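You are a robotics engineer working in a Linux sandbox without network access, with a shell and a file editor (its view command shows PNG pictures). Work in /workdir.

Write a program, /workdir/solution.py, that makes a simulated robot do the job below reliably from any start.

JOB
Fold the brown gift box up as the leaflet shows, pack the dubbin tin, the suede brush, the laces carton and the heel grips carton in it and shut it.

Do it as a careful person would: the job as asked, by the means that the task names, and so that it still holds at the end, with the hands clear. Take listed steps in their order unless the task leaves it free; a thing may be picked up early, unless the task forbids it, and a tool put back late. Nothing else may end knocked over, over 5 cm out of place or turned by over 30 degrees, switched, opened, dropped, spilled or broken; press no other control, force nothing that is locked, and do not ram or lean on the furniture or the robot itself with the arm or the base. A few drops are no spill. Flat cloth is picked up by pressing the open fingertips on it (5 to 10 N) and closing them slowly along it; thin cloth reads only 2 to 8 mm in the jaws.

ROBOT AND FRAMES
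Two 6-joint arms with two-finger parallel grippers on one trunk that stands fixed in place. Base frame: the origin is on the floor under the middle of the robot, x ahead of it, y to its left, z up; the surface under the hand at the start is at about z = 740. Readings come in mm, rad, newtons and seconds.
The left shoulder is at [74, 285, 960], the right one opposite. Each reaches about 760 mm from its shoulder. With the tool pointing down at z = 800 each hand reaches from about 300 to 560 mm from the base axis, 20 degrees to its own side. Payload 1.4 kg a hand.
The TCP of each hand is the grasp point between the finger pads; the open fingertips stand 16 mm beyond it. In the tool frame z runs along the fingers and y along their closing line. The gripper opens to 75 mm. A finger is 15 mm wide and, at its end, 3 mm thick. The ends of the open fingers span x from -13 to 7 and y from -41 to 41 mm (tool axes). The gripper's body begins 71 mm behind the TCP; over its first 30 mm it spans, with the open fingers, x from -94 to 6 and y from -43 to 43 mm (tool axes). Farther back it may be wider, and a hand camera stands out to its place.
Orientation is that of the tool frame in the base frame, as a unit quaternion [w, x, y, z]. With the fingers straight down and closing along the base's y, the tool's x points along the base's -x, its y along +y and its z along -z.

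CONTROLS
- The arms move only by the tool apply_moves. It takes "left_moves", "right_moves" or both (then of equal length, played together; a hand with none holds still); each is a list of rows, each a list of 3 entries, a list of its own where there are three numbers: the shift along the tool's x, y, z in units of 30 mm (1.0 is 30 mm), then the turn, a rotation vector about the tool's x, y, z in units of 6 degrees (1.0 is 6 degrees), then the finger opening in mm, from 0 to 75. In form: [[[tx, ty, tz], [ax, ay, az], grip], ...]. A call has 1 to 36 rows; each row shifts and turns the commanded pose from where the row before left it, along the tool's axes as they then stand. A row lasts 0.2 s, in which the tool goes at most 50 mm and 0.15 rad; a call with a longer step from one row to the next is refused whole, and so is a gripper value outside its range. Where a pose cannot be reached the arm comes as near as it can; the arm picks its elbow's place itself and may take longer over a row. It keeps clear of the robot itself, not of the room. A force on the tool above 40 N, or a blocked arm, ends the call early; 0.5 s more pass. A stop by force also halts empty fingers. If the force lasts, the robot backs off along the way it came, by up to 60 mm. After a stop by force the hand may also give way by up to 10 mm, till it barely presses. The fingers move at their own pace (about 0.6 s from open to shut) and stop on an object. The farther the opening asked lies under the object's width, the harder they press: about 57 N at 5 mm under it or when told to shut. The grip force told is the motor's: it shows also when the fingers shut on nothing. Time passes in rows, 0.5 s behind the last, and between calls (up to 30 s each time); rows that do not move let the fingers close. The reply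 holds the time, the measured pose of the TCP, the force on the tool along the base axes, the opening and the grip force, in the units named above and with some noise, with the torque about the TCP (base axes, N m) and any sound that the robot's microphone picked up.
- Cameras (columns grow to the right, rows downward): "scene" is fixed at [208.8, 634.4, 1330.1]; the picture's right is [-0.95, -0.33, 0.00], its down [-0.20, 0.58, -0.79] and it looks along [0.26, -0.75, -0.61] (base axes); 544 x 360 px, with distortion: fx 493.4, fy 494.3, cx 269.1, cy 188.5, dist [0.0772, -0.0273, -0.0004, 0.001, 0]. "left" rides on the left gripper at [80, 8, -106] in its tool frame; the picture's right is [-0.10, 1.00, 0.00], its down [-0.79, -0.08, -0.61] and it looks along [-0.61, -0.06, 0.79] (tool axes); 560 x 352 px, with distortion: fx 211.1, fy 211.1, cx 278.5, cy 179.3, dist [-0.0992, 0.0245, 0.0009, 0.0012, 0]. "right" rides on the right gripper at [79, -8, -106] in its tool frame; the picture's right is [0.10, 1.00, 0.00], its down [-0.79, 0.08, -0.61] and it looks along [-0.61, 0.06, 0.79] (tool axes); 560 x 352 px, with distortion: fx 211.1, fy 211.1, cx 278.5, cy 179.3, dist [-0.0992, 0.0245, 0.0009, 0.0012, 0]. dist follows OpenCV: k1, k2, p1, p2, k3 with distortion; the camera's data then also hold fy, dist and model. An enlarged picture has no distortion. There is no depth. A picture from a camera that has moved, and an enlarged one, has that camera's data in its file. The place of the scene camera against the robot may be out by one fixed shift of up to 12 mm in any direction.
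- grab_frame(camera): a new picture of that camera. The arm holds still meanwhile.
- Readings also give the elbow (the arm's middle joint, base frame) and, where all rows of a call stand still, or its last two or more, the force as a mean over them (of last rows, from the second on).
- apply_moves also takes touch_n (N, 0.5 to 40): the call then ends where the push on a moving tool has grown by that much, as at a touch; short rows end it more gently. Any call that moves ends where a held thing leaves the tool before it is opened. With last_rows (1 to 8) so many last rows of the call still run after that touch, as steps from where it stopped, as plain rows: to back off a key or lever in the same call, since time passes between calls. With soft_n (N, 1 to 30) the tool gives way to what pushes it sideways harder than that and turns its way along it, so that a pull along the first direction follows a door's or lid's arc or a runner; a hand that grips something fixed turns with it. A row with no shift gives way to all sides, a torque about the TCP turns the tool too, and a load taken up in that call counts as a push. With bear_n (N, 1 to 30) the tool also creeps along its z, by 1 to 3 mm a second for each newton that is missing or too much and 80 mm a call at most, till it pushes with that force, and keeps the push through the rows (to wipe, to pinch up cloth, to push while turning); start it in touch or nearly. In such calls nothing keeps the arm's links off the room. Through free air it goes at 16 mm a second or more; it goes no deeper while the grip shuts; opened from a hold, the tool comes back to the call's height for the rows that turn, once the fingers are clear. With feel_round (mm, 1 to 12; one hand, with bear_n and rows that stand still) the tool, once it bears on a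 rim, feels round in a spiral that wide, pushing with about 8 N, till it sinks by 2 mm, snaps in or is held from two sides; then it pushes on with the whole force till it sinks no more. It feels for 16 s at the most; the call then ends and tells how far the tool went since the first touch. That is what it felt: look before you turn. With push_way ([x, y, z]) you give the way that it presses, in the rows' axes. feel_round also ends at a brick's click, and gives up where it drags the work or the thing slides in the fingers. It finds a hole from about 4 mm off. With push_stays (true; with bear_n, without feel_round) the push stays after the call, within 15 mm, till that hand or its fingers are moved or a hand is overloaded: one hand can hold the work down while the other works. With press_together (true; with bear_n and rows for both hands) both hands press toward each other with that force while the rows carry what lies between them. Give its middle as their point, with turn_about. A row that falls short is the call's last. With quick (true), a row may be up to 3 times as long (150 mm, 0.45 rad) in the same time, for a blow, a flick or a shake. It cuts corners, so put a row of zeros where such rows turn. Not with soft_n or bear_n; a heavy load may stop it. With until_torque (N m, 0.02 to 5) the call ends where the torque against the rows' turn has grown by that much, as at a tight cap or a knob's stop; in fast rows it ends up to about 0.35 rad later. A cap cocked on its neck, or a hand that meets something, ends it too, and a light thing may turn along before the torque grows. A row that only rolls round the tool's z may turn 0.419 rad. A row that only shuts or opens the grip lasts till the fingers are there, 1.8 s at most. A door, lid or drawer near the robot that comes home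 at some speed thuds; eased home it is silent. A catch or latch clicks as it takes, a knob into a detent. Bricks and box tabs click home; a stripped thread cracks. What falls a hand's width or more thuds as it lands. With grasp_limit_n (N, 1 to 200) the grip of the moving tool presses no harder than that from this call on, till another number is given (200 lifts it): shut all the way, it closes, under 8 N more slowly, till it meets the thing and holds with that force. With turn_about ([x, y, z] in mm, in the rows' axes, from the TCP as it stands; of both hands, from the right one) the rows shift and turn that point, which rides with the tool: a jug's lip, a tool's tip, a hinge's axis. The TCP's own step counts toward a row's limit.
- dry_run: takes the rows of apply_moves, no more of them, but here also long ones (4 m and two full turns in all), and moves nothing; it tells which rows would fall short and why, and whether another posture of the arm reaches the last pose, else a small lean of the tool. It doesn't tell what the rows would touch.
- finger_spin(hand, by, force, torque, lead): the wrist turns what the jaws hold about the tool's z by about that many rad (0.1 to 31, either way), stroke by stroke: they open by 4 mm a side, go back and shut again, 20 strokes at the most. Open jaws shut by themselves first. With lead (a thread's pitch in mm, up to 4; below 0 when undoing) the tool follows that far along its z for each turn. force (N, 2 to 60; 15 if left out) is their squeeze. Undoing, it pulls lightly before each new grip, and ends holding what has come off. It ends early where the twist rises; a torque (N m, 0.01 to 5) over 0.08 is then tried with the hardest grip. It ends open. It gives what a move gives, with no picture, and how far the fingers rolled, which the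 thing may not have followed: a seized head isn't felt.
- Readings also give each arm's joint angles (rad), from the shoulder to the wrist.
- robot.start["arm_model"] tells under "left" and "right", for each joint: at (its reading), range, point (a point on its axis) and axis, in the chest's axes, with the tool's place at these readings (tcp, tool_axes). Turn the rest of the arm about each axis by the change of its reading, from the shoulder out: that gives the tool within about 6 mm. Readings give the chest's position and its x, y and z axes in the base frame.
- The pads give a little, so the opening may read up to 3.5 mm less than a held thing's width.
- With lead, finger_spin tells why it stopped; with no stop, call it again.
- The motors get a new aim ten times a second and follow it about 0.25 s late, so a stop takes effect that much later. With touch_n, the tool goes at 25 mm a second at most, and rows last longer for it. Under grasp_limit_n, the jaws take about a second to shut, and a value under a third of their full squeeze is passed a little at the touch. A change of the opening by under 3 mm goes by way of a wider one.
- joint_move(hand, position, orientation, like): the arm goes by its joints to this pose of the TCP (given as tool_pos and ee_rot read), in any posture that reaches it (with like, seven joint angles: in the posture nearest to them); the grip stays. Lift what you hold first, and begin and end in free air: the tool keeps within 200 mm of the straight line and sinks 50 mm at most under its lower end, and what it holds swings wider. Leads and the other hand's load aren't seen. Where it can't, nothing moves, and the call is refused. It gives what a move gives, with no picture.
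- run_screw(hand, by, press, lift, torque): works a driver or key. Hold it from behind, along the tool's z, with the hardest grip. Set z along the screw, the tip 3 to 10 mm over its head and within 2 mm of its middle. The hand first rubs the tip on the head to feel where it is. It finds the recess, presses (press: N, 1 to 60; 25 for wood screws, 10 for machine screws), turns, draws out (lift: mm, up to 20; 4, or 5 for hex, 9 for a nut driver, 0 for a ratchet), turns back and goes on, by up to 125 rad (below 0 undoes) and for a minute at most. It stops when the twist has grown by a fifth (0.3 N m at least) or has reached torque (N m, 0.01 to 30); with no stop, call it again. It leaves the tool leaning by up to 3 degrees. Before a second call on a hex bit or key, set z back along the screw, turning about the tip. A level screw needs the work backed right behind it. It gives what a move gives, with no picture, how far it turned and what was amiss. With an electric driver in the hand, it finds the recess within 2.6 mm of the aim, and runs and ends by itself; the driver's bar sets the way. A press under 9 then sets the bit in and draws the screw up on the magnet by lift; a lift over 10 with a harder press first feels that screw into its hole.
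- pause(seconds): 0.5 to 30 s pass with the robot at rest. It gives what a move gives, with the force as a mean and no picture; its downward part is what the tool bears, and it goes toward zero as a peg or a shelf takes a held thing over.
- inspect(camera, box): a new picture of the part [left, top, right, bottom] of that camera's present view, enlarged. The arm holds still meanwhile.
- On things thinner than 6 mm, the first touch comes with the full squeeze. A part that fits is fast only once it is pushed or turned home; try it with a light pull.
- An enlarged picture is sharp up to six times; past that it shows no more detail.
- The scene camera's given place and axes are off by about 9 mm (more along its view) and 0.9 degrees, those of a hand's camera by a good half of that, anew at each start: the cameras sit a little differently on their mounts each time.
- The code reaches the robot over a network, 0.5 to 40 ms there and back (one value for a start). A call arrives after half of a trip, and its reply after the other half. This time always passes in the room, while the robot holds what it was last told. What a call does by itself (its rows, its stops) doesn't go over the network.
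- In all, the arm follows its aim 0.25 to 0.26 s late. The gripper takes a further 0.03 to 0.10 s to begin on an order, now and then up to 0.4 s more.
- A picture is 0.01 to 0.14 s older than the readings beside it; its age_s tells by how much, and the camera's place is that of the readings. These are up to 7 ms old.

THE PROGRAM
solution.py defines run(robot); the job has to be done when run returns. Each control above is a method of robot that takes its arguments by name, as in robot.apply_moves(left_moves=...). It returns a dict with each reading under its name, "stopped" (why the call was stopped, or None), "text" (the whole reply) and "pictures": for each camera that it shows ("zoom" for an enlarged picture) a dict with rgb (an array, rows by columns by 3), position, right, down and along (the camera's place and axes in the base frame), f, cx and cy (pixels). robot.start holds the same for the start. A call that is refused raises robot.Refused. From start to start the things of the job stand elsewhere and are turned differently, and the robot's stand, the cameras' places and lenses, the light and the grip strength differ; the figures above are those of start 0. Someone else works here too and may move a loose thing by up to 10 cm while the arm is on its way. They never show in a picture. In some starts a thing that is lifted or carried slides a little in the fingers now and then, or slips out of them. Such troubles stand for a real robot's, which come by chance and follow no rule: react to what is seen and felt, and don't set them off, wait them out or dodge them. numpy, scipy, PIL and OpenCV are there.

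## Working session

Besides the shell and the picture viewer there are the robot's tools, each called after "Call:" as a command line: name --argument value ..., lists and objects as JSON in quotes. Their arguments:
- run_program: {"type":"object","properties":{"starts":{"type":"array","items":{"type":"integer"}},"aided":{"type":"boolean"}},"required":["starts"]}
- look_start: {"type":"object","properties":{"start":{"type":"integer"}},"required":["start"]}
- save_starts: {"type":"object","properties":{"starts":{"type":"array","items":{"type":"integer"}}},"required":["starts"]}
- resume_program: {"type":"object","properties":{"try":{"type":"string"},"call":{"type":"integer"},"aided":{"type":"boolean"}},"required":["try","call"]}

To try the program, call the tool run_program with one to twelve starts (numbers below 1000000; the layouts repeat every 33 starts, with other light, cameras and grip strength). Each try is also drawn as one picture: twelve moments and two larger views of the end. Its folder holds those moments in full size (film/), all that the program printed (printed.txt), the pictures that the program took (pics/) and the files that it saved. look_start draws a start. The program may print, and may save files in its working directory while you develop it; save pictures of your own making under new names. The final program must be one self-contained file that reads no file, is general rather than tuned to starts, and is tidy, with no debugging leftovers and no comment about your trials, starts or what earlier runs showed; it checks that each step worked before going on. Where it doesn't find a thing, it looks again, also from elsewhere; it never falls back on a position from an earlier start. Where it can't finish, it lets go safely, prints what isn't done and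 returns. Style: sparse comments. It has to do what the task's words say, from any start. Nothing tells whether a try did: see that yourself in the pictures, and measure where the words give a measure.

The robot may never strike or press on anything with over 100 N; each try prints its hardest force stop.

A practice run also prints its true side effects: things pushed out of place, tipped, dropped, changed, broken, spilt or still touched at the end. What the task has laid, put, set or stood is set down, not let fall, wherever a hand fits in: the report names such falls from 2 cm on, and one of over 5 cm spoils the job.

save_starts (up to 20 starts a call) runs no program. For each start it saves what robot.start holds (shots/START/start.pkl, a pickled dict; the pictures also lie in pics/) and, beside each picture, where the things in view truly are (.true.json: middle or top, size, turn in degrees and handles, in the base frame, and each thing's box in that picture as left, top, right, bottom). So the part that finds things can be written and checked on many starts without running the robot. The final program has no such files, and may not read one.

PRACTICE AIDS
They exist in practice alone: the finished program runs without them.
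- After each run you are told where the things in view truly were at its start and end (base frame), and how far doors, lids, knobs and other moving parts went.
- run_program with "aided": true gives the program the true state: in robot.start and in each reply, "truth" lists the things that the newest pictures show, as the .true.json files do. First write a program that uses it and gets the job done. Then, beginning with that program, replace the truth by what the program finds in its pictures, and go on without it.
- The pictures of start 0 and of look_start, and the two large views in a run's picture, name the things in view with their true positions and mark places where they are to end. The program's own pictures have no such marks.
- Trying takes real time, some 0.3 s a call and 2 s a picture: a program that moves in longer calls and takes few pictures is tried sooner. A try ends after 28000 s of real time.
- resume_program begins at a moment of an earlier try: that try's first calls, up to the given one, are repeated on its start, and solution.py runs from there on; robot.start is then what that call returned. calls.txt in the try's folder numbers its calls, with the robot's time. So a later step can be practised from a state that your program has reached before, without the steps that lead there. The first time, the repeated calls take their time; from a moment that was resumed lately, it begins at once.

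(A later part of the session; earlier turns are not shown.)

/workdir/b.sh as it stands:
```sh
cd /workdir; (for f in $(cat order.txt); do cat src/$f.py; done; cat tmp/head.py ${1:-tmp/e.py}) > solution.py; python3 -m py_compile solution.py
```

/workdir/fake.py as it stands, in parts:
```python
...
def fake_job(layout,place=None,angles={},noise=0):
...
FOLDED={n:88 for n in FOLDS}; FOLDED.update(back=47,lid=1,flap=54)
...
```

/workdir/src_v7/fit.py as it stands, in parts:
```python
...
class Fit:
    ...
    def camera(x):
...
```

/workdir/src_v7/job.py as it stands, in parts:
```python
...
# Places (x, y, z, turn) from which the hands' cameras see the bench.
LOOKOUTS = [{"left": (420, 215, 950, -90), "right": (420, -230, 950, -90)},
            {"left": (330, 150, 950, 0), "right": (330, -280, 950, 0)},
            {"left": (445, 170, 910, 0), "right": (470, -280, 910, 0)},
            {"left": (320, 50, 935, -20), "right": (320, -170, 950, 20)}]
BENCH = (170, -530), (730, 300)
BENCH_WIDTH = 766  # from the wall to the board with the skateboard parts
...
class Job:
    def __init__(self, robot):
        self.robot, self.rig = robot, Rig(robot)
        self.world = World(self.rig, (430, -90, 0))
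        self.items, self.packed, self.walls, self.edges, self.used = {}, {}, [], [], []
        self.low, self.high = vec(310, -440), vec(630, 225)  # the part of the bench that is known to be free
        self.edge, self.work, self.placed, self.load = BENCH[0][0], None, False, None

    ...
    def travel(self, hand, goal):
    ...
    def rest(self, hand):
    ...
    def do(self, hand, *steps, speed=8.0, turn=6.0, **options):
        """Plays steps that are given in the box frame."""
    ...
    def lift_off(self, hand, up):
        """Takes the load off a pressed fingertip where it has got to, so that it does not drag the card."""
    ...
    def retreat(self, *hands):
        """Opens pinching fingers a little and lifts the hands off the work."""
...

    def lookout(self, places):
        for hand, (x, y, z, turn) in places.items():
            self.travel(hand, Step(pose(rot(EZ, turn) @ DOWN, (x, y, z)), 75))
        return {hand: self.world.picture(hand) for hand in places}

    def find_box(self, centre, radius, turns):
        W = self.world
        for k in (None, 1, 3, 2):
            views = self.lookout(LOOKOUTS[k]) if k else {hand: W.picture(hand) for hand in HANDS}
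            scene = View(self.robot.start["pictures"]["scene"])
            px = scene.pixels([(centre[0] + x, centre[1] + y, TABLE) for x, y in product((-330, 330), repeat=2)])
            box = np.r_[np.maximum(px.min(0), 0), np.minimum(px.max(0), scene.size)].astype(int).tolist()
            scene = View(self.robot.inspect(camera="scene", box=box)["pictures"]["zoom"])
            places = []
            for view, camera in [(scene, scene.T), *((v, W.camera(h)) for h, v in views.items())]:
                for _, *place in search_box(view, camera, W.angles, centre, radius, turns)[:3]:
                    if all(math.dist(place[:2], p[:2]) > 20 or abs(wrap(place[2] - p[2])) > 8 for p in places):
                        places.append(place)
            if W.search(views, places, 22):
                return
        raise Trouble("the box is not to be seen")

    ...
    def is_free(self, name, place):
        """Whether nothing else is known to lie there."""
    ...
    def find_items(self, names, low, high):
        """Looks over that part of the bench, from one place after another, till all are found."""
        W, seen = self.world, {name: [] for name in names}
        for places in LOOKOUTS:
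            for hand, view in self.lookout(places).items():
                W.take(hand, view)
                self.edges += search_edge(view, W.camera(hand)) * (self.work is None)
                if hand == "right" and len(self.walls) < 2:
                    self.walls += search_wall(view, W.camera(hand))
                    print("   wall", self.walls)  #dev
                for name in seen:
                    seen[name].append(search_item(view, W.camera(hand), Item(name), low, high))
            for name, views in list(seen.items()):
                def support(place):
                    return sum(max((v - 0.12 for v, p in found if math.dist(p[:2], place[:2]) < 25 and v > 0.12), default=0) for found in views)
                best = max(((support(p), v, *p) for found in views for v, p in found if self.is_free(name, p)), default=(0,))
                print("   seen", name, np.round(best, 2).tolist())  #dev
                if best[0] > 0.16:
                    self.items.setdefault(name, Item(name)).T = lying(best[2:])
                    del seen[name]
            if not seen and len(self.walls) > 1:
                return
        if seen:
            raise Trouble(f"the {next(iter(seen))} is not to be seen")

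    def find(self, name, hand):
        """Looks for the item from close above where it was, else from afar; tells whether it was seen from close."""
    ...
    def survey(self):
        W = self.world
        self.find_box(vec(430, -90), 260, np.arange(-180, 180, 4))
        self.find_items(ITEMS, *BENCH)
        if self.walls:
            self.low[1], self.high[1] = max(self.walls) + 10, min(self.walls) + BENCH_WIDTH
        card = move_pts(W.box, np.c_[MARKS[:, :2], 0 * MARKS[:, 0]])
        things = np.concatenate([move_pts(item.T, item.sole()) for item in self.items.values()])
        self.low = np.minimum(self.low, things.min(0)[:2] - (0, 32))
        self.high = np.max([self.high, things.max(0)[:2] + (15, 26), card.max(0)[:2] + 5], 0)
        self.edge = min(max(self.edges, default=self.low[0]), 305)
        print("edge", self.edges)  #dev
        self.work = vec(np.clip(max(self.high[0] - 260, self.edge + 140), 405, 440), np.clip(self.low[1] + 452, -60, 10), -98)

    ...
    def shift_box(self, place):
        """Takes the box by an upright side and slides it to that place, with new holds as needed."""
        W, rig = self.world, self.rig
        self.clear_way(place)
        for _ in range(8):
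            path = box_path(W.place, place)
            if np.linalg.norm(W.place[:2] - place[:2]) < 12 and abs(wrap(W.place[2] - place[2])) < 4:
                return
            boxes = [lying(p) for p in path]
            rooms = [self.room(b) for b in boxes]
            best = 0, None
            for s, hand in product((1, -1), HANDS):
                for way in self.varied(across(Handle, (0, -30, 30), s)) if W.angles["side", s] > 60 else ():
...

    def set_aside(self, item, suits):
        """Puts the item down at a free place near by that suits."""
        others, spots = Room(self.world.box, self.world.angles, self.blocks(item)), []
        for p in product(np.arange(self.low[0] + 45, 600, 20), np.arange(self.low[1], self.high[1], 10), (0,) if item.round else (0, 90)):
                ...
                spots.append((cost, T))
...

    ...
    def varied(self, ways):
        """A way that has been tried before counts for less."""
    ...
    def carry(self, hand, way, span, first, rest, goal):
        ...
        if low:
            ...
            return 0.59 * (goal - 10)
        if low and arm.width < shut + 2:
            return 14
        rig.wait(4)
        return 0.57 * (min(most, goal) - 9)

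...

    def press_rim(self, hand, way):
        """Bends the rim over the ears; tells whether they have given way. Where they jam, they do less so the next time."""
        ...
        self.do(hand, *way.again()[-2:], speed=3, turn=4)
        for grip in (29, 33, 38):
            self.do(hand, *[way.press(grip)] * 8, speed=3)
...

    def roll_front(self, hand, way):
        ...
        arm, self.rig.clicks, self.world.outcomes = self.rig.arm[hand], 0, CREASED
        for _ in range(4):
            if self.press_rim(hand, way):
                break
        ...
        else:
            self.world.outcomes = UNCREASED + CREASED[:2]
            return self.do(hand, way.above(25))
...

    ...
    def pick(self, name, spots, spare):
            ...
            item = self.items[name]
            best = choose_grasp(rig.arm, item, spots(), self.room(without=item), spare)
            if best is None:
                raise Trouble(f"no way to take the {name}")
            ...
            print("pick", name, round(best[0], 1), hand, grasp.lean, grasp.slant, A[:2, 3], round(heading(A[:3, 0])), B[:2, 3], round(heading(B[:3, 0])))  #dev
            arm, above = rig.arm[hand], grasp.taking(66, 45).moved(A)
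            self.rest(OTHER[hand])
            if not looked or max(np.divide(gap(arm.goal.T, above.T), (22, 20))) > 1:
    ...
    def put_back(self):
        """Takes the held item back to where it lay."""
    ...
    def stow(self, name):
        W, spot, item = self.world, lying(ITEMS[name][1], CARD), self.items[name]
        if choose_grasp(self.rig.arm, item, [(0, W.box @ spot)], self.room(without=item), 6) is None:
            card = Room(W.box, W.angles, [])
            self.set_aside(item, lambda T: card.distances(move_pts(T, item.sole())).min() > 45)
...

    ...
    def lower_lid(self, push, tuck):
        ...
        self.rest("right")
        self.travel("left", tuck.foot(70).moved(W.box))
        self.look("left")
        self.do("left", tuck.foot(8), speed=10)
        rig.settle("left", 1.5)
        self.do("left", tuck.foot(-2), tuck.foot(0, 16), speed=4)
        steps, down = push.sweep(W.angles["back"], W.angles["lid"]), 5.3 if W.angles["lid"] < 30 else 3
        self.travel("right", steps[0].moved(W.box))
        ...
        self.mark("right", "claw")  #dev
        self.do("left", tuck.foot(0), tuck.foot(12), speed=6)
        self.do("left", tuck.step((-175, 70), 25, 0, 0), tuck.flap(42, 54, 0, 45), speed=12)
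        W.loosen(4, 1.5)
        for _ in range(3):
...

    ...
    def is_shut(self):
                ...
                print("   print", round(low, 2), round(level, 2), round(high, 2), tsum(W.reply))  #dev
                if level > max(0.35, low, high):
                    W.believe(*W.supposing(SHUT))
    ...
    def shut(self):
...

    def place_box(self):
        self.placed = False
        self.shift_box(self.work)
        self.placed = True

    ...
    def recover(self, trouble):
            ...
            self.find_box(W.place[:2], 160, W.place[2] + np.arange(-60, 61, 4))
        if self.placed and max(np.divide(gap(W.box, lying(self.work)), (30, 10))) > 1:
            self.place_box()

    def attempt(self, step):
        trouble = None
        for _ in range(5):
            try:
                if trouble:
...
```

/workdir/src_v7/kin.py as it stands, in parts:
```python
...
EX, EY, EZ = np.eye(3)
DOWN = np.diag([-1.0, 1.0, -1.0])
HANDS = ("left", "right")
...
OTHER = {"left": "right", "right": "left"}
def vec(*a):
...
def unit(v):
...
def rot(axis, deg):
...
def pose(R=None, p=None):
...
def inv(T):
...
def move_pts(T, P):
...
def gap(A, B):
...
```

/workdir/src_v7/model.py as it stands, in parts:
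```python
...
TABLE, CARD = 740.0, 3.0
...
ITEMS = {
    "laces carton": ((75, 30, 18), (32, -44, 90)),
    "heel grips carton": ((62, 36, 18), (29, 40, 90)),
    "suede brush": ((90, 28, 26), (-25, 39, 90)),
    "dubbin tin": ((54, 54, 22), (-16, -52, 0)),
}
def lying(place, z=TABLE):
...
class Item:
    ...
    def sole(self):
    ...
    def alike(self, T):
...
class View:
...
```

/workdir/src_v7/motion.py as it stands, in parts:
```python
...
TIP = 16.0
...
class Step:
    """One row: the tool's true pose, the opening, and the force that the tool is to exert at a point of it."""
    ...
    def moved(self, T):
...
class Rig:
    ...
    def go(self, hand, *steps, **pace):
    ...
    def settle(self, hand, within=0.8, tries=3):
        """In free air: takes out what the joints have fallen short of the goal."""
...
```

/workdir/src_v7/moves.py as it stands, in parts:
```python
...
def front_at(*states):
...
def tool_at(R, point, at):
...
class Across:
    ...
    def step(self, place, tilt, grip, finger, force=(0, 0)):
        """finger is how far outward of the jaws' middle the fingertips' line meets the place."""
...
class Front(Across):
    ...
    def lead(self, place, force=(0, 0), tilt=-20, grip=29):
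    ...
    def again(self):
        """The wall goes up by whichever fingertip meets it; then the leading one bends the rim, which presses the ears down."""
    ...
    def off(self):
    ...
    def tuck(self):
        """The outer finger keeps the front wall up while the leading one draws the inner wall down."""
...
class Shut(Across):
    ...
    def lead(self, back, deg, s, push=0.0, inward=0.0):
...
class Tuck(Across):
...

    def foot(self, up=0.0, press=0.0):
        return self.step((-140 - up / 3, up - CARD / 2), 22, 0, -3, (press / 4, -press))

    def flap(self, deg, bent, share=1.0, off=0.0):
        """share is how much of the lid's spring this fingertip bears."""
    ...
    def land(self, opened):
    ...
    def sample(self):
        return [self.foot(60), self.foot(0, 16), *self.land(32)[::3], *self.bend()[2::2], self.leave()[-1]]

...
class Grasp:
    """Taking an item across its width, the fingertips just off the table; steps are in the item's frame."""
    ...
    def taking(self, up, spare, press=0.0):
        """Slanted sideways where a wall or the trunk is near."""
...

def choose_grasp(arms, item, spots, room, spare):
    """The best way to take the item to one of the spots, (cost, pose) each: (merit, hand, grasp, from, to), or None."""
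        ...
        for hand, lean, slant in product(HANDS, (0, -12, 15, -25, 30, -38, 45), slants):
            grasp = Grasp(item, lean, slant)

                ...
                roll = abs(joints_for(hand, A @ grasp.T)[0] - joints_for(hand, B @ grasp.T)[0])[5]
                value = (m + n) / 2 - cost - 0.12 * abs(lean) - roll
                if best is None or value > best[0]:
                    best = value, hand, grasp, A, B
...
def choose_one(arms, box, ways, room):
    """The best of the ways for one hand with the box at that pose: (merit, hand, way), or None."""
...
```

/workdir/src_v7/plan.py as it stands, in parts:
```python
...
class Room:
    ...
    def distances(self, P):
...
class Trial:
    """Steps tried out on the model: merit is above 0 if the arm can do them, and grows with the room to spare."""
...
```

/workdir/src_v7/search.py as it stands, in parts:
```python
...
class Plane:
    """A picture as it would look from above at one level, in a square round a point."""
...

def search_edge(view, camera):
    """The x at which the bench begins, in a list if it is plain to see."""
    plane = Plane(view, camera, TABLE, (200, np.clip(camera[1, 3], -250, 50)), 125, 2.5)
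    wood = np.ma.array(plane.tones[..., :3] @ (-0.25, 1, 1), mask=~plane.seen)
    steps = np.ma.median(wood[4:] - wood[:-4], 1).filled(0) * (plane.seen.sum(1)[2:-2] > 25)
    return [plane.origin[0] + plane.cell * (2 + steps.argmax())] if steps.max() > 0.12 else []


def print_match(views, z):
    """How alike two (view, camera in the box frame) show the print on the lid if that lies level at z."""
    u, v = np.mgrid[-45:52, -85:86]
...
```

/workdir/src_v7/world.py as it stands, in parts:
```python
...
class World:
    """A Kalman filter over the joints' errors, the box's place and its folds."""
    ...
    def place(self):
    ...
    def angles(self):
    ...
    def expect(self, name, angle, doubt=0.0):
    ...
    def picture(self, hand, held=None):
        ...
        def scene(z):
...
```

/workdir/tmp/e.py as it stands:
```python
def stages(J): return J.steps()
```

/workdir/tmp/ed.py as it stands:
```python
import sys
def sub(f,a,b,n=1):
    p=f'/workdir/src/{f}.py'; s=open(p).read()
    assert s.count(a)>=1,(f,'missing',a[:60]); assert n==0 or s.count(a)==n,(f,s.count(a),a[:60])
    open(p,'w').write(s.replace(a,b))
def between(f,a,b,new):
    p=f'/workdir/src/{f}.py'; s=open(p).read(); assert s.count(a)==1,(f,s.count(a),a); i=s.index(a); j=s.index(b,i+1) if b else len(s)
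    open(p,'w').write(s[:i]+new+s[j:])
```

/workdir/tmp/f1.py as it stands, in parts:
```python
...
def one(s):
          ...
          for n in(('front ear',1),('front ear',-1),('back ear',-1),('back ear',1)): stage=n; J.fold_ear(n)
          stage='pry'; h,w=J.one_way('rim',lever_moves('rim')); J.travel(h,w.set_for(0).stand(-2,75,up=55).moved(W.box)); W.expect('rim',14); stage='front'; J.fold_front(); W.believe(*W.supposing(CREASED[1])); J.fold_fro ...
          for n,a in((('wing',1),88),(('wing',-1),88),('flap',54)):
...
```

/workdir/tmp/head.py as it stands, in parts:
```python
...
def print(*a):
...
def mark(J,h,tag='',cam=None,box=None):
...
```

```bash
cd /workdir && grep -n "def again" -A8 src_v6/moves.py; sed -n 1,105p src/moves.py; sed -n 364,405p src/moves.py; grep -n "def scan_fold" -A28 src/fit.py
```

```text
135:    def again(self):
136-        """The leading fingertip takes the inner wall near the rim, so that the rim bends and presses the ears down."""
137-        return [self.lead(*at) for at in (((52, 56),), ((30, 56),), ((14, 58), (-1.5, 0)), ((-2, 59), (-3.5, -1)),
138-                                          ((-15, 55), (-5, -5)), ((-23, 49), (-3, -12)), ((-25, 44), (-2, -18)))]
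139-
140-    def off(self):
141-        return [self.lead(*at) for at in (((-24, 46), (-1, -6)), ((-18, 58),), ((0, 65),), ((30, 64),), ((52, 64),))]
142-
143-    def press(self, grip):


# ---------------------------------------------------------------- the moves of the folds, in the box frame

FRONT = ["front", "rim", "inner"]


def front_at(*states):
    return [{name: (deg, 6) for name, deg in zip(FRONT, angles)} for angles in states]


# How the front may stand before its top has been creased over, and afterwards.
UNCREASED = front_at((0, 10, 0), (25, 15, 0), (48, 28, 3), (45, 25, 38), (52, 28, 70))
CREASED = front_at((51, 57, 28), (52, 55, 60)) + [
    {"front": (90, 1.5), "rim": (84, 5), "inner": (96, 5), **{(name, s): (89.5, 0) for name in ("side", "front ear") for s in (1, -1)}}]


def lid_at(*states):
    return [{name: (deg, 4) for name, deg in zip(("back", "lid", "flap"), angles)} for angles in states]


SHUT = {"back": (88, 0), "lid": (94, 0), "flap": (85, 0)}
SPRUNG = lid_at(*((back, lid, flap) for back, lid in ((85, 74), (80, 63), (70, 52), (55, 45)) for flap in (40, 60)))


def crease_frame(name, angles=None):
    """x along the crease, y the way its panel lies when flat, z the way it rises."""
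    parent, point, axis, _ = PANELS[name]
    a = vec(*axis, 0)
    return panel_pose(parent, angles or {}) @ pose(np.c_[a, np.cross(EZ, a), EZ], (*point, CARD / 2))


def polar(r, deg, aside=0.0):
    """A place r along a panel folded by deg, and that far off its outer face."""
    a = math.radians(deg)
    return vec(r * math.cos(a) + aside * math.sin(a), r * math.sin(a) - aside * math.cos(a))


def tool_at(R, point, at):
    return pose(R, np.asarray(point, float) - R @ at)


def holds(points, force, tilts=(15, 35)):
    """Ways to press the card down with the shut fingertips."""
    out = []
    for point, azimuth, tilt, roll in product(points, range(0, 360, 45), tilts, range(0, 360, 90)):
        R = rot(EZ, azimuth) @ rot(EY, -tilt) @ rot(EZ, roll) @ DOWN
        at = vec(1, 0, TIP) - (5, 2.5, 0) * np.sign(R[2].round(3))
        out.append(Step(tool_at(R, (*point, CARD), at), 0, force, at))
    return out


class Across:
    """A hand set to a crease, closing across it. Places and forces are (y, z) in the crease's frame."""

    def __init__(self, name, flip, lean, along):
        self.frame, self.flip, self.lean, self.along = crease_frame(name) @ pose(p=along * EX), flip, lean, along
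        self.touching = {"front": FRONT, "rim": FRONT}.get(name, [name, *(n for n in FOLDS if PANELS[n][0] == name)])
        self.name, self.key, self.cost = name, (name, flip, lean), 0.1 * abs(lean) + 0.02 * abs(along)

    def step(self, place, tilt, grip, finger, force=(0, 0)):
        """finger is how far outward of the jaws' middle the fingertips' line meets the place."""
        at = vec(1 + np.clip(self.lean, -5, 5), self.flip * finger, TIP)
        R = rot(EX, tilt) @ rot(EZ, 90 - 90 * self.flip) @ DOWN @ rot(EY, -self.lean)
        return Step(tool_at(R, (0, *place), at), grip, (0, *force), at).moved(self.frame)


class Lever(Across):
    """One fingertip stands on the card behind a crease; the other pad carries the panel's edge round as the hand tilts."""

    def __init__(self, name, length, tilt, *way):
        super().__init__(name, *way)
        self.length, self.tilt, self.foot, self.hardest = length, tilt, 42.0, 26
        self.squeeze = 12 if name == "flap" else 10
        self.steepest = 12 if name == "rim" else 90
        self.cost += 0.7 * (26 - tilt)

    def edge(self, deg):
        """The panel's edge as seen from the standing fingertip."""
        return polar(self.length, deg, CARD / 2) + (self.foot, -CARD / 2)

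    def set_for(self, deg):
        self.foot = min(42, 67 - polar(self.length, deg, CARD / 2)[0])
        return self

    def opening(self, tilt, deg):
        if deg - tilt < 90:
            return self.edge(deg) @ polar(1, tilt)
        return (CARD / 2 + polar(1, deg - 90) @ (self.foot, -CARD / 2)) / math.sin(math.radians(deg - tilt))

    def carried(self, deg, first, tilt):
        """The angle that the panel gets to from deg when the hand tilts from first to tilt."""
        height = self.edge(deg) @ polar(1, first + 90)
        return next((d for d in range(int(deg), int(tilt) + 80) if self.edge(d) @ polar(1, tilt + 90) >= height), 180)

    def stand(self, tilt, span, grip=None, press=0.0, up=0.0):
        return self.step((-self.foot, CARD / 2 + up), tilt, grip or span, -span / 2, (0, -min(press, self.hardest)))

    def sample(self):
        self.set_for(0)
        first = [self.stand(-4, 75, up=40), self.stand(-6, 75, press=11), self.stand(self.tilt, 58, press=26)]
        self.set_for(self.steepest)
        return first + [self.stand(1, 75, up=55), *(self.stand(self.tilt, span, press=26) for span in (60, 62 - self.steepest / 2.2))]


def lever_moves(name):
    kind, s = name if isinstance(name, tuple) else (name, 0)
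    length, alongs = {"side": (41.1, (0, -35, 35)), "rim": (45.9, (0, -18, 18)), "wing": (33.8, (11 * s, -5 * s, 27 * s)),
                      "flap": (34, (0, -45, 45))}[kind]
    return [way for tilt in ((28, 25) if kind == "rim" else (26, 21)) for way in across(Lever, alongs, name, length, tilt)]


def fold_moves(name, angles):
    """The ways to make a fold, and the ways for the other hand to hold the card meanwhile."""
    rest = angles[name]
    kind, s = name if isinstance(name, tuple) else (name, 0)
    if kind == "back":
        return across(Back, (0, -40, 40), angles), holds(product((-12, 3), (-40, 0, 40)), (3, 0, -20), (22, 32))
    if kind == "front":
        return across(Front, (0, -18, 18), angles), holds(product((15, 45), (-50, 0, 50)), (-4, 0, -24))
    ways = [Ear(name, rest * (rest > 10), *way) for way in product((1, -1), (-15, 0, 15, 30), (0, 25, 45), (140, 130, 120) if rest < 60 else (140,))]
    far = (-130, -90) if kind == "back ear" else (110, 200)
    return ways, holds([*product((-35, 35), (-50 * s, 0)), *product(far, (-60, 0, 60))], (0, 0, -12))


def choose_one(arms, box, ways, room):
    """The best of the ways for one hand with the box at that pose: (merit, hand, way), or None."""
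    tried = [(Trial(arms[hand], [s.moved(box) for s in way.sample()], room, way.touching).merit, hand, way)
             for hand in arms for way in ways]
    return max(((m - way.cost, hand, way) for m, hand, way in tried if m > 0), key=lambda t: t[0], default=None)


def choose(arms, box, ways, held, room, later=None):
    """The best pair of a way and a hold with the box at that pose: (merit, hand, way, hold), or None."""
    best = None
    for hand in HANDS:
        tried = [(Trial(arms[hand], [s.moved(box) for s in way.sample()], room, way.touching), way) for way in ways]
        tried = sorted((t for t in tried if t[0].merit > 0), key=lambda t: t[1].cost - t[0].merit)[:6]
        holders = [(Trial(arms[OTHER[hand]], [s.moved(box)], later or room, []), s) for s in held if tried]
        for trial, way in tried:
            for other, hold in holders:
                if other.merit > 0 and (best is None or min(trial.merit, other.merit) - way.cost > best[0]):
                    room_between = trial.beside(other)
                    value = min(trial.merit, other.merit, room_between / 2) - way.cost
                    if room_between > 0 and (best is None or value > best[0]):
                        best = value, hand, way, hold
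    return best
170:def scan_fold(view, camera, angles, name, low, high):
171-    """How well the picture shows the panel at each angle: the angles, and a value for each."""
172-    tried = np.arange(low, high + 1, 1.5 if name in ("back", "lid") else 3)
173-    values = []
174-    for a in tried:
175-        score = Sight(view, camera, {**angles, name: a}, 6, carried_by(name)).score
176-        near = score[:, 8:17] * np.exp(-0.5 * (np.arange(-4, 5) / 3.5) ** 2)
177-        values.append((near.max(1, initial=0) - 0.5 * score.mean(1) - 0.25).sum())
178-    return tried, np.array(values)
179-
180-
181-def climb(score, J, prior_at, x, widths):
182-    """Moves x (in units of its prior spread) so that the shifts J x sit on peaks of the score rows."""
183-    s = (np.arange(score.shape[1]) - score.shape[1] // 2) / Sight.SUB
184-    for width in widths:
185-        for _ in range(3):
186-            w = score * np.exp(-0.5 * ((s - (J @ x)[:, None]) / width) ** 2)
187-            mass = w.sum(1) + 1e-9
188-            target = w @ s / mass
189-            weight = np.minimum(mass / (Sight.SUB * min(width, 1.5) * 1.5), 1) ** 2 / (0.5 + width) ** 2
190-            H = (J.T * weight) @ J + np.eye(len(x))
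191-            x = np.linalg.solve(H, (J.T * weight) @ target + prior_at)
192-    return x, H
193-
194-
195-def score_at(score, shifts):
196-    at = np.clip(np.round(shifts * Sight.SUB).astype(int) + score.shape[1] // 2, 0, score.shape[1] - 1)
197-    return score[np.arange(len(score)), at]
198-
```

```bash
cd /workdir && cat > tmp/p3.py <<'E'
from ed import *
# bench edge
between('search','def search_edge(view, camera):','def print_match(','''def search_edge(view, camera):
    """The x of the farthest sharp line along the near side of the bench, in a list if there is one."""
    plane = Plane(view, camera, TABLE, (230, np.clip(camera[1, 3], -200, 0)), 280, 2.5)
    tones = np.ma.array(plane.tones[..., :3] * (1, 3, 3), mask=np.dstack([~plane.seen] * 3))
    steps = np.linalg.norm(np.ma.median(tones[4:] - tones[:-4], 1).filled(0), axis=1) * (plane.seen.sum(1)[2:-2] > 50)
    x = plane.origin[0] + plane.cell * (2 + np.arange(len(steps)))
    return x[(steps > 0.17) & (steps == ndimage.maximum_filter(steps, 9)) & (x > 125) & (x < 335)][-1:].tolist()


''')
sub('job','''        self.edge = min(max(self.edges, default=self.low[0]), 305)
''','''        scene = View(self.robot.start["pictures"]["scene"])
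        self.edge = min(max(self.edges + search_edge(scene, scene.T), default=305), self.low[0] - 8, 305)
''')
sub('job','print("edge", self.edges)','print("edge", self.edges, self.edge)')
# front
between('moves','CREASED = front_at((51, 57, 28)','def lid_at','''BENT = front_at((51, 57, 28), (52, 55, 60)) + [{**front_at((60, 66, 7))[0], ("front ear", 1): (96, 4), ("front ear", -1): (96, 4)}]
CREASED = BENT + [
    {"front": (90, 1.5), "rim": (84, 5), "inner": (96, 5), **{(name, s): (89.5, 0) for name in ("side", "front ear") for s in (1, -1)}}]


''')
for _ in range(3):
    s=open('/workdir/src/job.py').read(); open('/workdir/src/job.py','w').write(s.replace('UNCREASED + CREASED[:2]','UNCREASED + BENT'))
between('moves','    def again(self):','    def off(self):','''    def again(self, creased=True):
        """The wall goes up by whichever fingertip meets it; then the leading one bends the rim, which presses the ears down."""
        forces = ((-3, 0), (-5, -0.5), (-8, -2), (-10, -4), (-7, -11)) if creased else ((-2.5, 0), (-4, -0.5), (-5, -3), (-5.5, -6.5), (-4, -12))
        rising = [self.lead(place, force, -47, 40) for place, force in zip(
            ((66, 54), (38, 54), (22, 54), (7, 55), (-8, 57), (-18, 58), (-25, 57)), ((0, 0), (0, 0), (-1.5, 0), *forces))]
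        return [*rising, self.lead((-25.5, 51), forces[-1], -34, 33), self.lead((-25, 44), (-2, -18))]

''')
between('job','    def press_rim(self, hand, way):','        for grip in (29, 33, 38):','''    def press_rim(self, hand, way, creased):
        """Bends the rim over the ears; tells whether they have given way. Where they jam, they do less so the next time."""
        arm, steps = self.rig.arm[hand], way.again(creased)
        self.do(hand, steps[0], speed=12)
        self.rig.settle(hand, 1.5)
        self.do(hand, *steps[1:-2], speed=5)
        self.mark(hand, "upright")  #dev
        self.do(hand, *steps[-2:], speed=3, turn=4)
''')
sub('job','''        for _ in range(4):
            if self.press_rim(hand, way):''','''        for k in range(4):
            if self.press_rim(hand, way, k > 0 or way.bend > 42):''')
# lever
sub('job','''        if low and arm.width < shut + 2:
            return 14
''','''        if low and arm.width < shut + 2 and rig.last[hand + "_grip_force"] < 1.5:
            return 6
''')
# shutting
between('moves','    def foot(self, up=0.0, press=0.0):','    def flap(self, deg','''    def foot(self, up=0.0, off=0.0, press=0.0):
        return self.step((-140 - off, up - CARD / 2), 22, 0, -3, (press / 4, -press))

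    def rise(self):
        return [self.foot(0, 2), self.foot(10, 9), self.step((-168, 66), 20, 0, 0), self.flap(42, 54, 0, 42)]

''')
sub('moves','''[self.foot(60), self.foot(0, 16), *self.land(32)[::3]''','''[self.foot(66, 24), self.foot(8, 13), self.foot(0, 0, 16), *self.rise()[2:], *self.land(32)[::3]''')
sub('job','''self.travel("left", tuck.foot(70).moved(W.box))''','''self.travel("left", tuck.foot(66, 24).moved(W.box))''')
sub('job','''        self.do("left", tuck.foot(8), speed=10)
        rig.settle("left", 1.5)
        self.do("left", tuck.foot(-2), tuck.foot(0, 16), speed=4)
''','''        self.do("left", tuck.foot(8, 13), speed=10)
        rig.settle("left", 1.5)
        self.do("left", tuck.foot(2, 10), tuck.foot(1, 2), tuck.foot(-2, 1), tuck.foot(0, 0, 16), speed=4)
''')
sub('job','''        self.do("left", tuck.foot(0), tuck.foot(12), speed=6)
        self.do("left", tuck.step((-175, 70), 25, 0, 0), tuck.flap(42, 54, 0, 45), speed=12)
''','''        self.do("left", *tuck.rise()[:2], speed=6)
        self.do("left", *tuck.rise()[2:], speed=12)
''')
sub('job','level > max(0.35, low, high)','level > max(0.45, low, high)')
sub('moves','''((85, 74), (80, 63), (70, 52), (55, 45))''','''((85, 74), (80, 63), (70, 52), (52, 46), (49, 30))''')
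# recovery
sub('job','''    def place_box(self):
        self.placed = False
        self.shift_box(self.work)
''','''    def place_box(self):
        self.shift_box(self.work)
''')
sub('job','''        if self.placed and max(np.divide(gap(W.box, lying(self.work)), (30, 10))) > 1:
            self.place_box()
''','''        if self.placed and W.angles["back"] < 30 and max(np.divide(gap(W.box, lying(self.work)), (30, 10))) > 1:
            try:
                self.place_box()
            except Trouble:
                self.retreat()
''')
sub('job','''        W = self.world
        if self.load:
            self.put_back()
        self.retreat()
        if isinstance''','''        W = self.world
        self.used.append(self.grasp)
        if self.load:
            self.put_back()
        self.retreat()
        if isinstance''')
sub('job','''        for _ in range(5):
            try:''','''        for _ in range(8):
            try:''')
sub('job','''self.edge, self.work, self.placed, self.load = BENCH[0][0], None, False, None''','''self.edge, self.work, self.placed = BENCH[0][0], None, False
        self.load, self.grasp = None, ("none",)''')
# grasps
between('moves','def choose_grasp(','            grasp = Grasp(item, lean, slant)','''class Drag:
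    """Drawing an item along the table with the shut fingertips on its top; steps are in the base frame."""

    def __init__(self, item, shift, azimuth, tilt, roll):
        self.item, self.shift, self.touching = item, shift, ["base"]
        self.R = rot(EZ, azimuth) @ rot(EY, -tilt) @ rot(EZ, roll) @ DOWN
        self.key, self.cost = (item.name, azimuth, roll), tilt / 15

    def at(self, t, up, press=0.0, grip=0.0):
        at = vec(1, 0, TIP) - (5, 2.5, 0) * np.sign(self.R[2].round(3))
        point = self.item.T[:3, 3] + t * self.shift + (self.item.size[2] + up) * EZ
        return Step(tool_at(self.R, point, at), grip, press * (0.4 * unit(self.shift) * (t > 0) - EZ), at)

    def sample(self):
        return [self.at(0, 55, grip=60), self.at(0, 0, 8), self.at(1, 0, 8), self.at(1, 55)]


def has_plain_grasp(arms, item, T, room):
    """Whether a hand can take the item at that pose squarely, with room to spare."""
    return any(Trial(arms[hand], [Grasp(item, lean, 0).at(z, 22).moved(A) for z in (0, 66)], room, ["base"], 0).merit > 6
               for lean in (0, 15, -12, 30, -25) for hand in HANDS for A in item.alike(T))


def choose_grasp(arms, item, spots, room, spare, failed=()):
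    """The best way to take the item to one of the spots, (cost, pose) each: (merit, hand, grasp, from, to), or None."""
    best = None
    for slants in ((0,), (-9, 9), (-17, 17)):
        for hand, lean, slant in product(HANDS, (0, -12, 15, -25, 30, -38, 45), slants):
''')
sub('moves','''- cost - 0.12 * abs(lean) - roll
''','''- cost - 0.12 * abs(lean) - roll - 4 * failed.count((item.name, hand, lean))
''')
sub('job','''            best = choose_grasp(rig.arm, item, spots(), self.room(without=item), spare)
''','''            best = choose_grasp(rig.arm, item, spots(), self.room(without=item), spare, self.used)
''')
sub('job','''            arm, above = rig.arm[hand], grasp.taking(66, 45).moved(A)
''','''            arm, above, self.grasp = rig.arm[hand], grasp.taking(66, 45).moved(A), (name, hand, grasp.lean)
''')
sub('job','''    def set_aside(self, item, suits):
        """Puts the item down at a free place near by that suits."""
''','''    def draw_out(self, item):
        """Slides an item that lies too near the trunk, or where no hand can take it, to a better place."""
        rig = self.rig
        for _ in range(2):
            room = self.room(without=item)
            if has_plain_grasp(rig.arm, item, item.T, room) or item.T[0, 3] > 270 and choose_grasp(rig.arm, item, [(0, item.T)], room, 16):
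                return

            def spare(shift):
                return room.distances(move_pts(item.T, item.sole() + CARD * EZ) + shift).min()

            shifts = [d for r in (55, 80, 110) for d in (r * rot(EZ, a)[:, 0] for a in sorted(range(-150, 181, 30), key=abs))
                      if item.T[0, 3] + d[0] > self.edge + 70 and min(spare(t * d) for t in (0.3, 0.6, 1)) > min(spare(0) - 1, 14)]
            shifts = islice((d for d in shifts if all(has_plain_grasp(rig.arm, item, pose(p=t * d) @ item.T, room) for t in (0.75, 1))), 3)
            ways = [Drag(item, *way) for way in product(shifts, range(0, 360, 45), (15, 30, 42), range(0, 360, 90))]
            best = choose_one(rig.arm, np.eye(4), self.varied(ways), room)
            if best is None:
                return
            _, hand, way = best
            self.used.append(way.key)
            print("drag", item.name, round(best[0], 1), hand, way.key, round(way.cost * 15), item.T[:2, 3], way.shift)  #dev
            self.rest(OTHER[hand])
            self.travel(hand, way.at(0, 55, grip=60))
            before = item.T
            if not self.find(item.name, hand) or gap(before, item.T)[0] > 25:
                continue
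            rig.go(hand, way.at(0, 30), way.at(0, 10), speed=8)
            rig.settle(hand, 1.5)
            rig.go(hand, way.at(0, 0), way.at(0, 0, 8), way.at(0, 0, 8), way.at(0.1, 0, 8), way.at(1, 0, 8), way.at(1, 0, 8), speed=5)
            self.mark(hand, "drawn")  #dev
            self.lift_off(hand, 55)
            item.T = pose(p=way.shift) @ item.T
            rig.go(hand, way.at(0, 55, grip=60))
            self.find(item.name, hand)

    def set_aside(self, item, suits):
        """Puts the item down at a free place near by that suits."""
        self.draw_out(item)
''')
sub('job','''        W, spot, item = self.world, lying(ITEMS[name][1], CARD), self.items[name]
''','''        W, spot, item = self.world, lying(ITEMS[name][1], CARD), self.items[name]
        self.draw_out(item)
''')
# close looks
between('job','    def lookout(self, places):','    def find_box(','''    def lookout(self, places):
        for hand, T in places.items():
            self.travel(hand, Step(T, 75))
        return {hand: self.world.picture(hand) for hand in places}

    def lookout_over(self, place):
        """A lookout for one hand close above that place."""
        room, best = self.room(), (0, {})
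        for hand, turn, lean in product(HANDS, range(-150, 151, 30), (0, 20, -20, 40)):
            T = tool_at(rot(EZ, turn) @ DOWN @ rot(EY, -lean), (*place[:2], TABLE + 100), TIP * EZ)
            merit = Trial(self.rig.arm[hand], [Step(T, 75)], room, []).merit
            best = max(best, (merit * (1 - abs(lean) / 80 - abs(turn) / 900), {hand: T}), key=lambda b: b[0])
        for hand in best[1]:
            self.rest(OTHER[hand])
        return best[1]

''')
sub('job','''LOOKOUTS = [{"left": (420, 215, 950, -90), "right": (420, -230, 950, -90)},
            {"left": (330, 150, 950, 0), "right": (330, -280, 950, 0)},
            {"left": (445, 170, 910, 0), "right": (470, -280, 910, 0)},
            {"left": (320, 50, 935, -20), "right": (320, -170, 950, 20)}]
''','''LOOKOUTS = [{hand: pose(rot(EZ, turn) @ DOWN, place) for hand, (*place, turn) in zip(("left", "right"), pair)} for pair in (
    ((420, 215, 950, -90), (420, -230, 950, -90)), ((330, 150, 950, 0), (330, -280, 950, 0)),
    ((445, 170, 910, 0), (470, -280, 910, 0)), ((320, 50, 935, -20), (320, -170, 950, 20)))]
''')
sub('job','''        """Looks over that part of the bench, from one place after another, till all are found."""
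        W, seen = self.world, {name: [] for name in names}
        for places in LOOKOUTS:
''','''        """Looks over that part of the bench from one place after another, then closely at likely spots, till all are found."""
        W, seen, visited = self.world, {name: [] for name in names}, []
        for places in LOOKOUTS + [None] * 5:
            if places is None and seen:
                hints = [(v, *p[:2]) for name, views in seen.items() for found in views for v, p in found
                         if self.is_free(name, p) and all(math.dist(p[:2], other) > 60 for other in visited)]
                visited.append(max(hints, default=(0, *(np.add(low, high) / 2)))[1:])
                places = self.lookout_over(visited[-1])
            if not places:
                continue
''')
E
./py tmp/p3.py && sh b.sh && sed -i 's/W.believe(\*W.supposing(CREASED\[2\]))/W.believe(*W.supposing(CREASED[-1]))/' tmp/f1.py && timeout 550 ./py tmp/f1.py 0 26 32 2 5 13 short; grep -h "^drag" tmp/fake/{0,26,32,2,5,13}.txt; grep -n "def go" -A8 src/motion.py; grep -n "def gap" -A5 src/*.py
```

```text
0 ok t=7 sides ['10.0', '10.0'] picks 5 shifts 1 work [405.  10. -98.] bounds [ 179.2 -438. ] [649.6 318. ]
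26 ok t=4 sides ['10.0', '9.3'] picks 4 shifts 1 work [405. -60. -98.] bounds [ 169.4 -538. ] [630.  227.3]
32 ok t=5 sides ['10.0', '10.0'] picks 5 shifts 2 work [440. -60. -98.] bounds [ 298.9 -538. ] [731.2 218. ]
2 ok t=3 sides ['4.0', '4.1'] picks 5 shifts 1 work [440. -36. -98.] bounds [ 310. -488.] [703.3 268. ]
5 ok t=12 sides ['10.0', '10.0'] picks 8 shifts 2 work [405. -36. -98.] bounds [ 181. -488.] [630. 268.]
13 ok t=10 sides ['10.0', '10.0'] picks 7 shifts 1 work [405.  10. -98.] bounds [ 184.9 -438. ] [633.5 318. ]
drag heel grips carton 8.0 right ('heel grips carton', 180, 180) 30 [ 220. -340.] [55.  0.  0.]
drag dubbin tin 7.2 left ('dubbin tin', 225, 90) 42 [206. 142.] [55.  0.  0.]
drag dubbin tin 3.8 left ('dubbin tin', 180, 180) 42 [196.  86.] [47.6 27.5  0. ]
drag dubbin tin 8.0 left ('dubbin tin', 180, 180) 30 [208. 100.] [55.  0.  0.]
drag heel grips carton 7.2 right ('heel grips carton', 225, 90) 42 [ 205. -330.] [55.  0.  0.]
174:    def go(self, hand, *steps, **pace):
175-        return self.play(**{hand: self.line(hand, *steps, **pace)})
176-
177-    def grip(self, hand, width, limit):
178-        arm = self.arm[hand]
179-        arm.goal = Step(arm.goal.T, width, arm.goal.force, arm.goal.at)
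180-        self.follow({hand: [(arm.aim, float(width))]}, {"grasp_limit_n": limit})
181-
182-    def wait(self, seconds):
src/kin.py:68:def gap(A, B):
src/kin.py-69-    return np.linalg.norm(A[:3, 3] - B[:3, 3]), math.degrees(np.linalg.norm(logr(A[:3, :3].T @ B[:3, :3])))
src/kin.py-70-
src/kin.py-71-
src/kin.py-72-def wrap(deg):
src/kin.py-73-    return (deg + 180) % 360 - 180
```

```bash
cd /workdir && cat > tmp/t1.py <<'E'
from fake import *
J=fake_job(6)
for p in ((628,243),(196,86),(700,-300),(200,-420),(450,0)):
    t=time.time(); r=J.lookout_over(p); print(p,{h:(T[:3,3].round(),T[:3,2].round(2)) for h,T in r.items()},round(time.time()-t,1)); J.lookout(r)
J=fake_job(28); J.survey(); it=J.items['laces carton']; it.T=lying((196,-279,146)); t=time.time(); J.draw_out(it); print(it.T[:2,3],time.time()-t)
it.T=lying((190,-200,100)); J.world=World(J.rig,(405,10,-98)); J.draw_out(it); print(it.T[:2,3])
for work in ((443,-14),(455,-40),(445,-70),(425,-37),(440,40),(400,60)):
    J=fake_job(32,(*work,-98)); J.low=vec(299,-538); J.high=vec(731,218)
    for k,v in FOLDED.items(): J.world.expect(k,v)
    try: J.shut()
    except Trouble as e: print(work,e)
E
./py tmp/t1.py; timeout 500 ./py tmp/f1.py 28 1
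```

```text
(628, 243) {'left': (array([618., 243., 852.]), array([ 0.6,  0. , -0.8]))} 0.0
(196, 86) {} 0.0
(700, -300) {} 0.0
(200, -420) {} 0.0
(450, 0) {'left': (array([450.,   0., 856.]), array([ 0.,  0., -1.]))} 0.0
edge [] 210.0
drag laces carton 0.3 right ('laces carton', 180, 180) 42 [ 196. -279.] [ 95.3 -55.    0. ]
[ 291.3 -334. ] 0.7148525714874268
[ 190. -200.]
shut [(10.0, -1, 0), (9.0, -1, 10)]
   print 0.0 0.8 0.0 
shut [(10.0, -1, 0), (9.0, -1, 10)]
   print 0.0 0.8 0.0 
shut [(10.0, -1, 0), (9.0, -1, 10)]
   print 0.0 0.8 0.0 
shut [(10.0, -1, 0), (9.0, -1, 10)]
   print 0.0 0.8 0.0 
shut [(10.0, -1, 0), (9.0, -1, 10)]
   print 0.0 0.8 0.0 
shut [(10.0, -1, 0), (10.0, -1, 0)]
   print 0.0 0.8 0.0 multiprocessing.pool.RemoteTraceback: 
"""
Traceback (most recent call last):
  File "/workdir/tmp/f1.py", line 14, in one
    stage='pry'; h,w=J.one_way('rim',lever_moves('rim')); J.travel(h,w.set_for(0).stand(-2,75,up=55).moved(W.box)); W.expect('rim',14); stage='front'; J.fold_front(); W.believe(*W.supposing(CREASED[1])); J.fold_front(); W.believe(*W.supposing(CREASED[-1])); J.seat(0); W.outcomes=[]
                                                                                                                                                                                                            ~~~~~~~~~~~~^^
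  File "job", line 557, in fold_front
  File "job", line 517, in roll_front
TypeError: _pr() takes 3 positional arguments but 4 were given
"""

The above exception was the direct cause of the following exception:

Traceback (most recent call last):
  File "/workdir/tmp/f1.py", line 27, in <module>
    for l in Pool(2).imap(one,[int(a) for a in sys.argv[1:] if a.isdigit()] or range(33)): print(l,flush=True)
             ~~~~~~~~~~~~^^^^^^^^^^^^^^^^^^^^^^^^^^^^^^^^^^^^^^^^^^^^^^^^^^^^^^^^^^^^^^^^
TypeError: _pr() takes 3 positional arguments but 4 were given
```

```bash
cd /workdir && cat > tmp/p4.py <<'E'
from ed import *
between('job','    def lookout_over(self, place):','        for hand in best[1]:','''    def lookout_over(self, place):
        """A lookout for one hand from which its camera sees that place from near by, clear of the fingers."""
        room, best, point = self.room(), (0, {}), vec(*place[:2], TABLE)
        inward = unit((vec(420, -80, TABLE) - point) + 1e-3 * EX)
        for hand, turn, lean, back in product(HANDS, range(-180, 180, 30), (0, 20, -20), (0, 50, 100, 150)):
            T = tool_at(rot(EZ, turn) @ DOWN @ rot(EY, -lean), point + back * inward + 100 * EZ, TIP * EZ)
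            x, y, z = move_pts(inv(T), point) - (80, 0, -106)
            if -0.55 * z < x < 0 and abs(y) < 0.65 * z:
                merit = Trial(self.rig.arm[hand], [Step(T, 75)], room, []).merit
                best = max(best, (merit * (1 - abs(lean) / 200 - abs(turn) / 900 - back / 400), {hand: T}), key=lambda b: b[0])
''')
sub('job','(15, 30, 42), range(0, 360, 90))]','(15, 30, 42, 52), range(0, 360, 90))]')
sub('moves','''        self.key, self.cost = (item.name, azimuth, roll), tilt / 15
''','''        self.key, self.cost = (item.name, azimuth, roll), tilt / 15 + 9 * (self.R[2, 0] > 0.7)  # the fingers slant out toward -x
''')
E
./py tmp/p4.py; sh b.sh; grep -n "_pr" fake.py; sed -i 's/def _pr(J,h,w)/def _pr(J,h,w,*a)/; s/_press(J,h,w)/_press(J,h,w,*a)/' fake.py; grep -n "_pr" -A1 fake.py;  ./py tmp/t1.py | head -9
```

```text
51:def _pr(J,h,way):
53:Job.press_rim=_pr
51:def _pr(J,h,way):
52-    J.do(h,*way.again(),way.press(29),*way.off(),*way.again(),way.press(38)); return True
53:Job.press_rim=_pr
(628, 243) {'left': (array([595., 201., 855.]), array([ 0.3,  0. , -0.9]))} 0.0
(196, 86) {'left': (array([242.,  56., 855.]), array([-0.3,  0. , -0.9]))} 0.1
(700, -300) {'right': (array([ 577., -210.,  855.]), array([ 0.3,  0.2, -0.9]))} 0.0
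(200, -420) {'right': (array([ 232., -375.,  855.]), array([-0.3, -0.2, -0.9]))} 0.1
(450, 0) {'left': (array([450.,   0., 856.]), array([ 0.,  0., -1.]))} 0.1
edge [] 210.0
drag laces carton 0.3 right ('laces carton', 180, 180) 42 [ 196. -279.] [ 95.3 -55.    0. ]
[ 291.3 -334. ] 1.052600383758545
[ 190. -200.]
```

```bash
cd /workdir && sed -i 's/def _pr(J,h,way):/def _pr(J,h,way,c):/; s/J.do(h,\*way.again(),way.press(29)/J.do(h,*way.again(c),way.press(29)/' fake.py; timeout 500 ./py tmp/f1.py 28 1; cat tmp/e.py | head -60
```

```text
28 ok t=11 sides ['10.0', '10.0'] picks 6 shifts 1 work [405.  10. -98.] bounds [ 233.1 -438. ] [630. 318.]
1 ok t=12 sides ['10.0', '10.0'] picks 5 shifts 2 work [434.2 -36.  -98. ] bounds [ 310. -488.] [694.2 268. ]
def stages(J): return J.steps()
```

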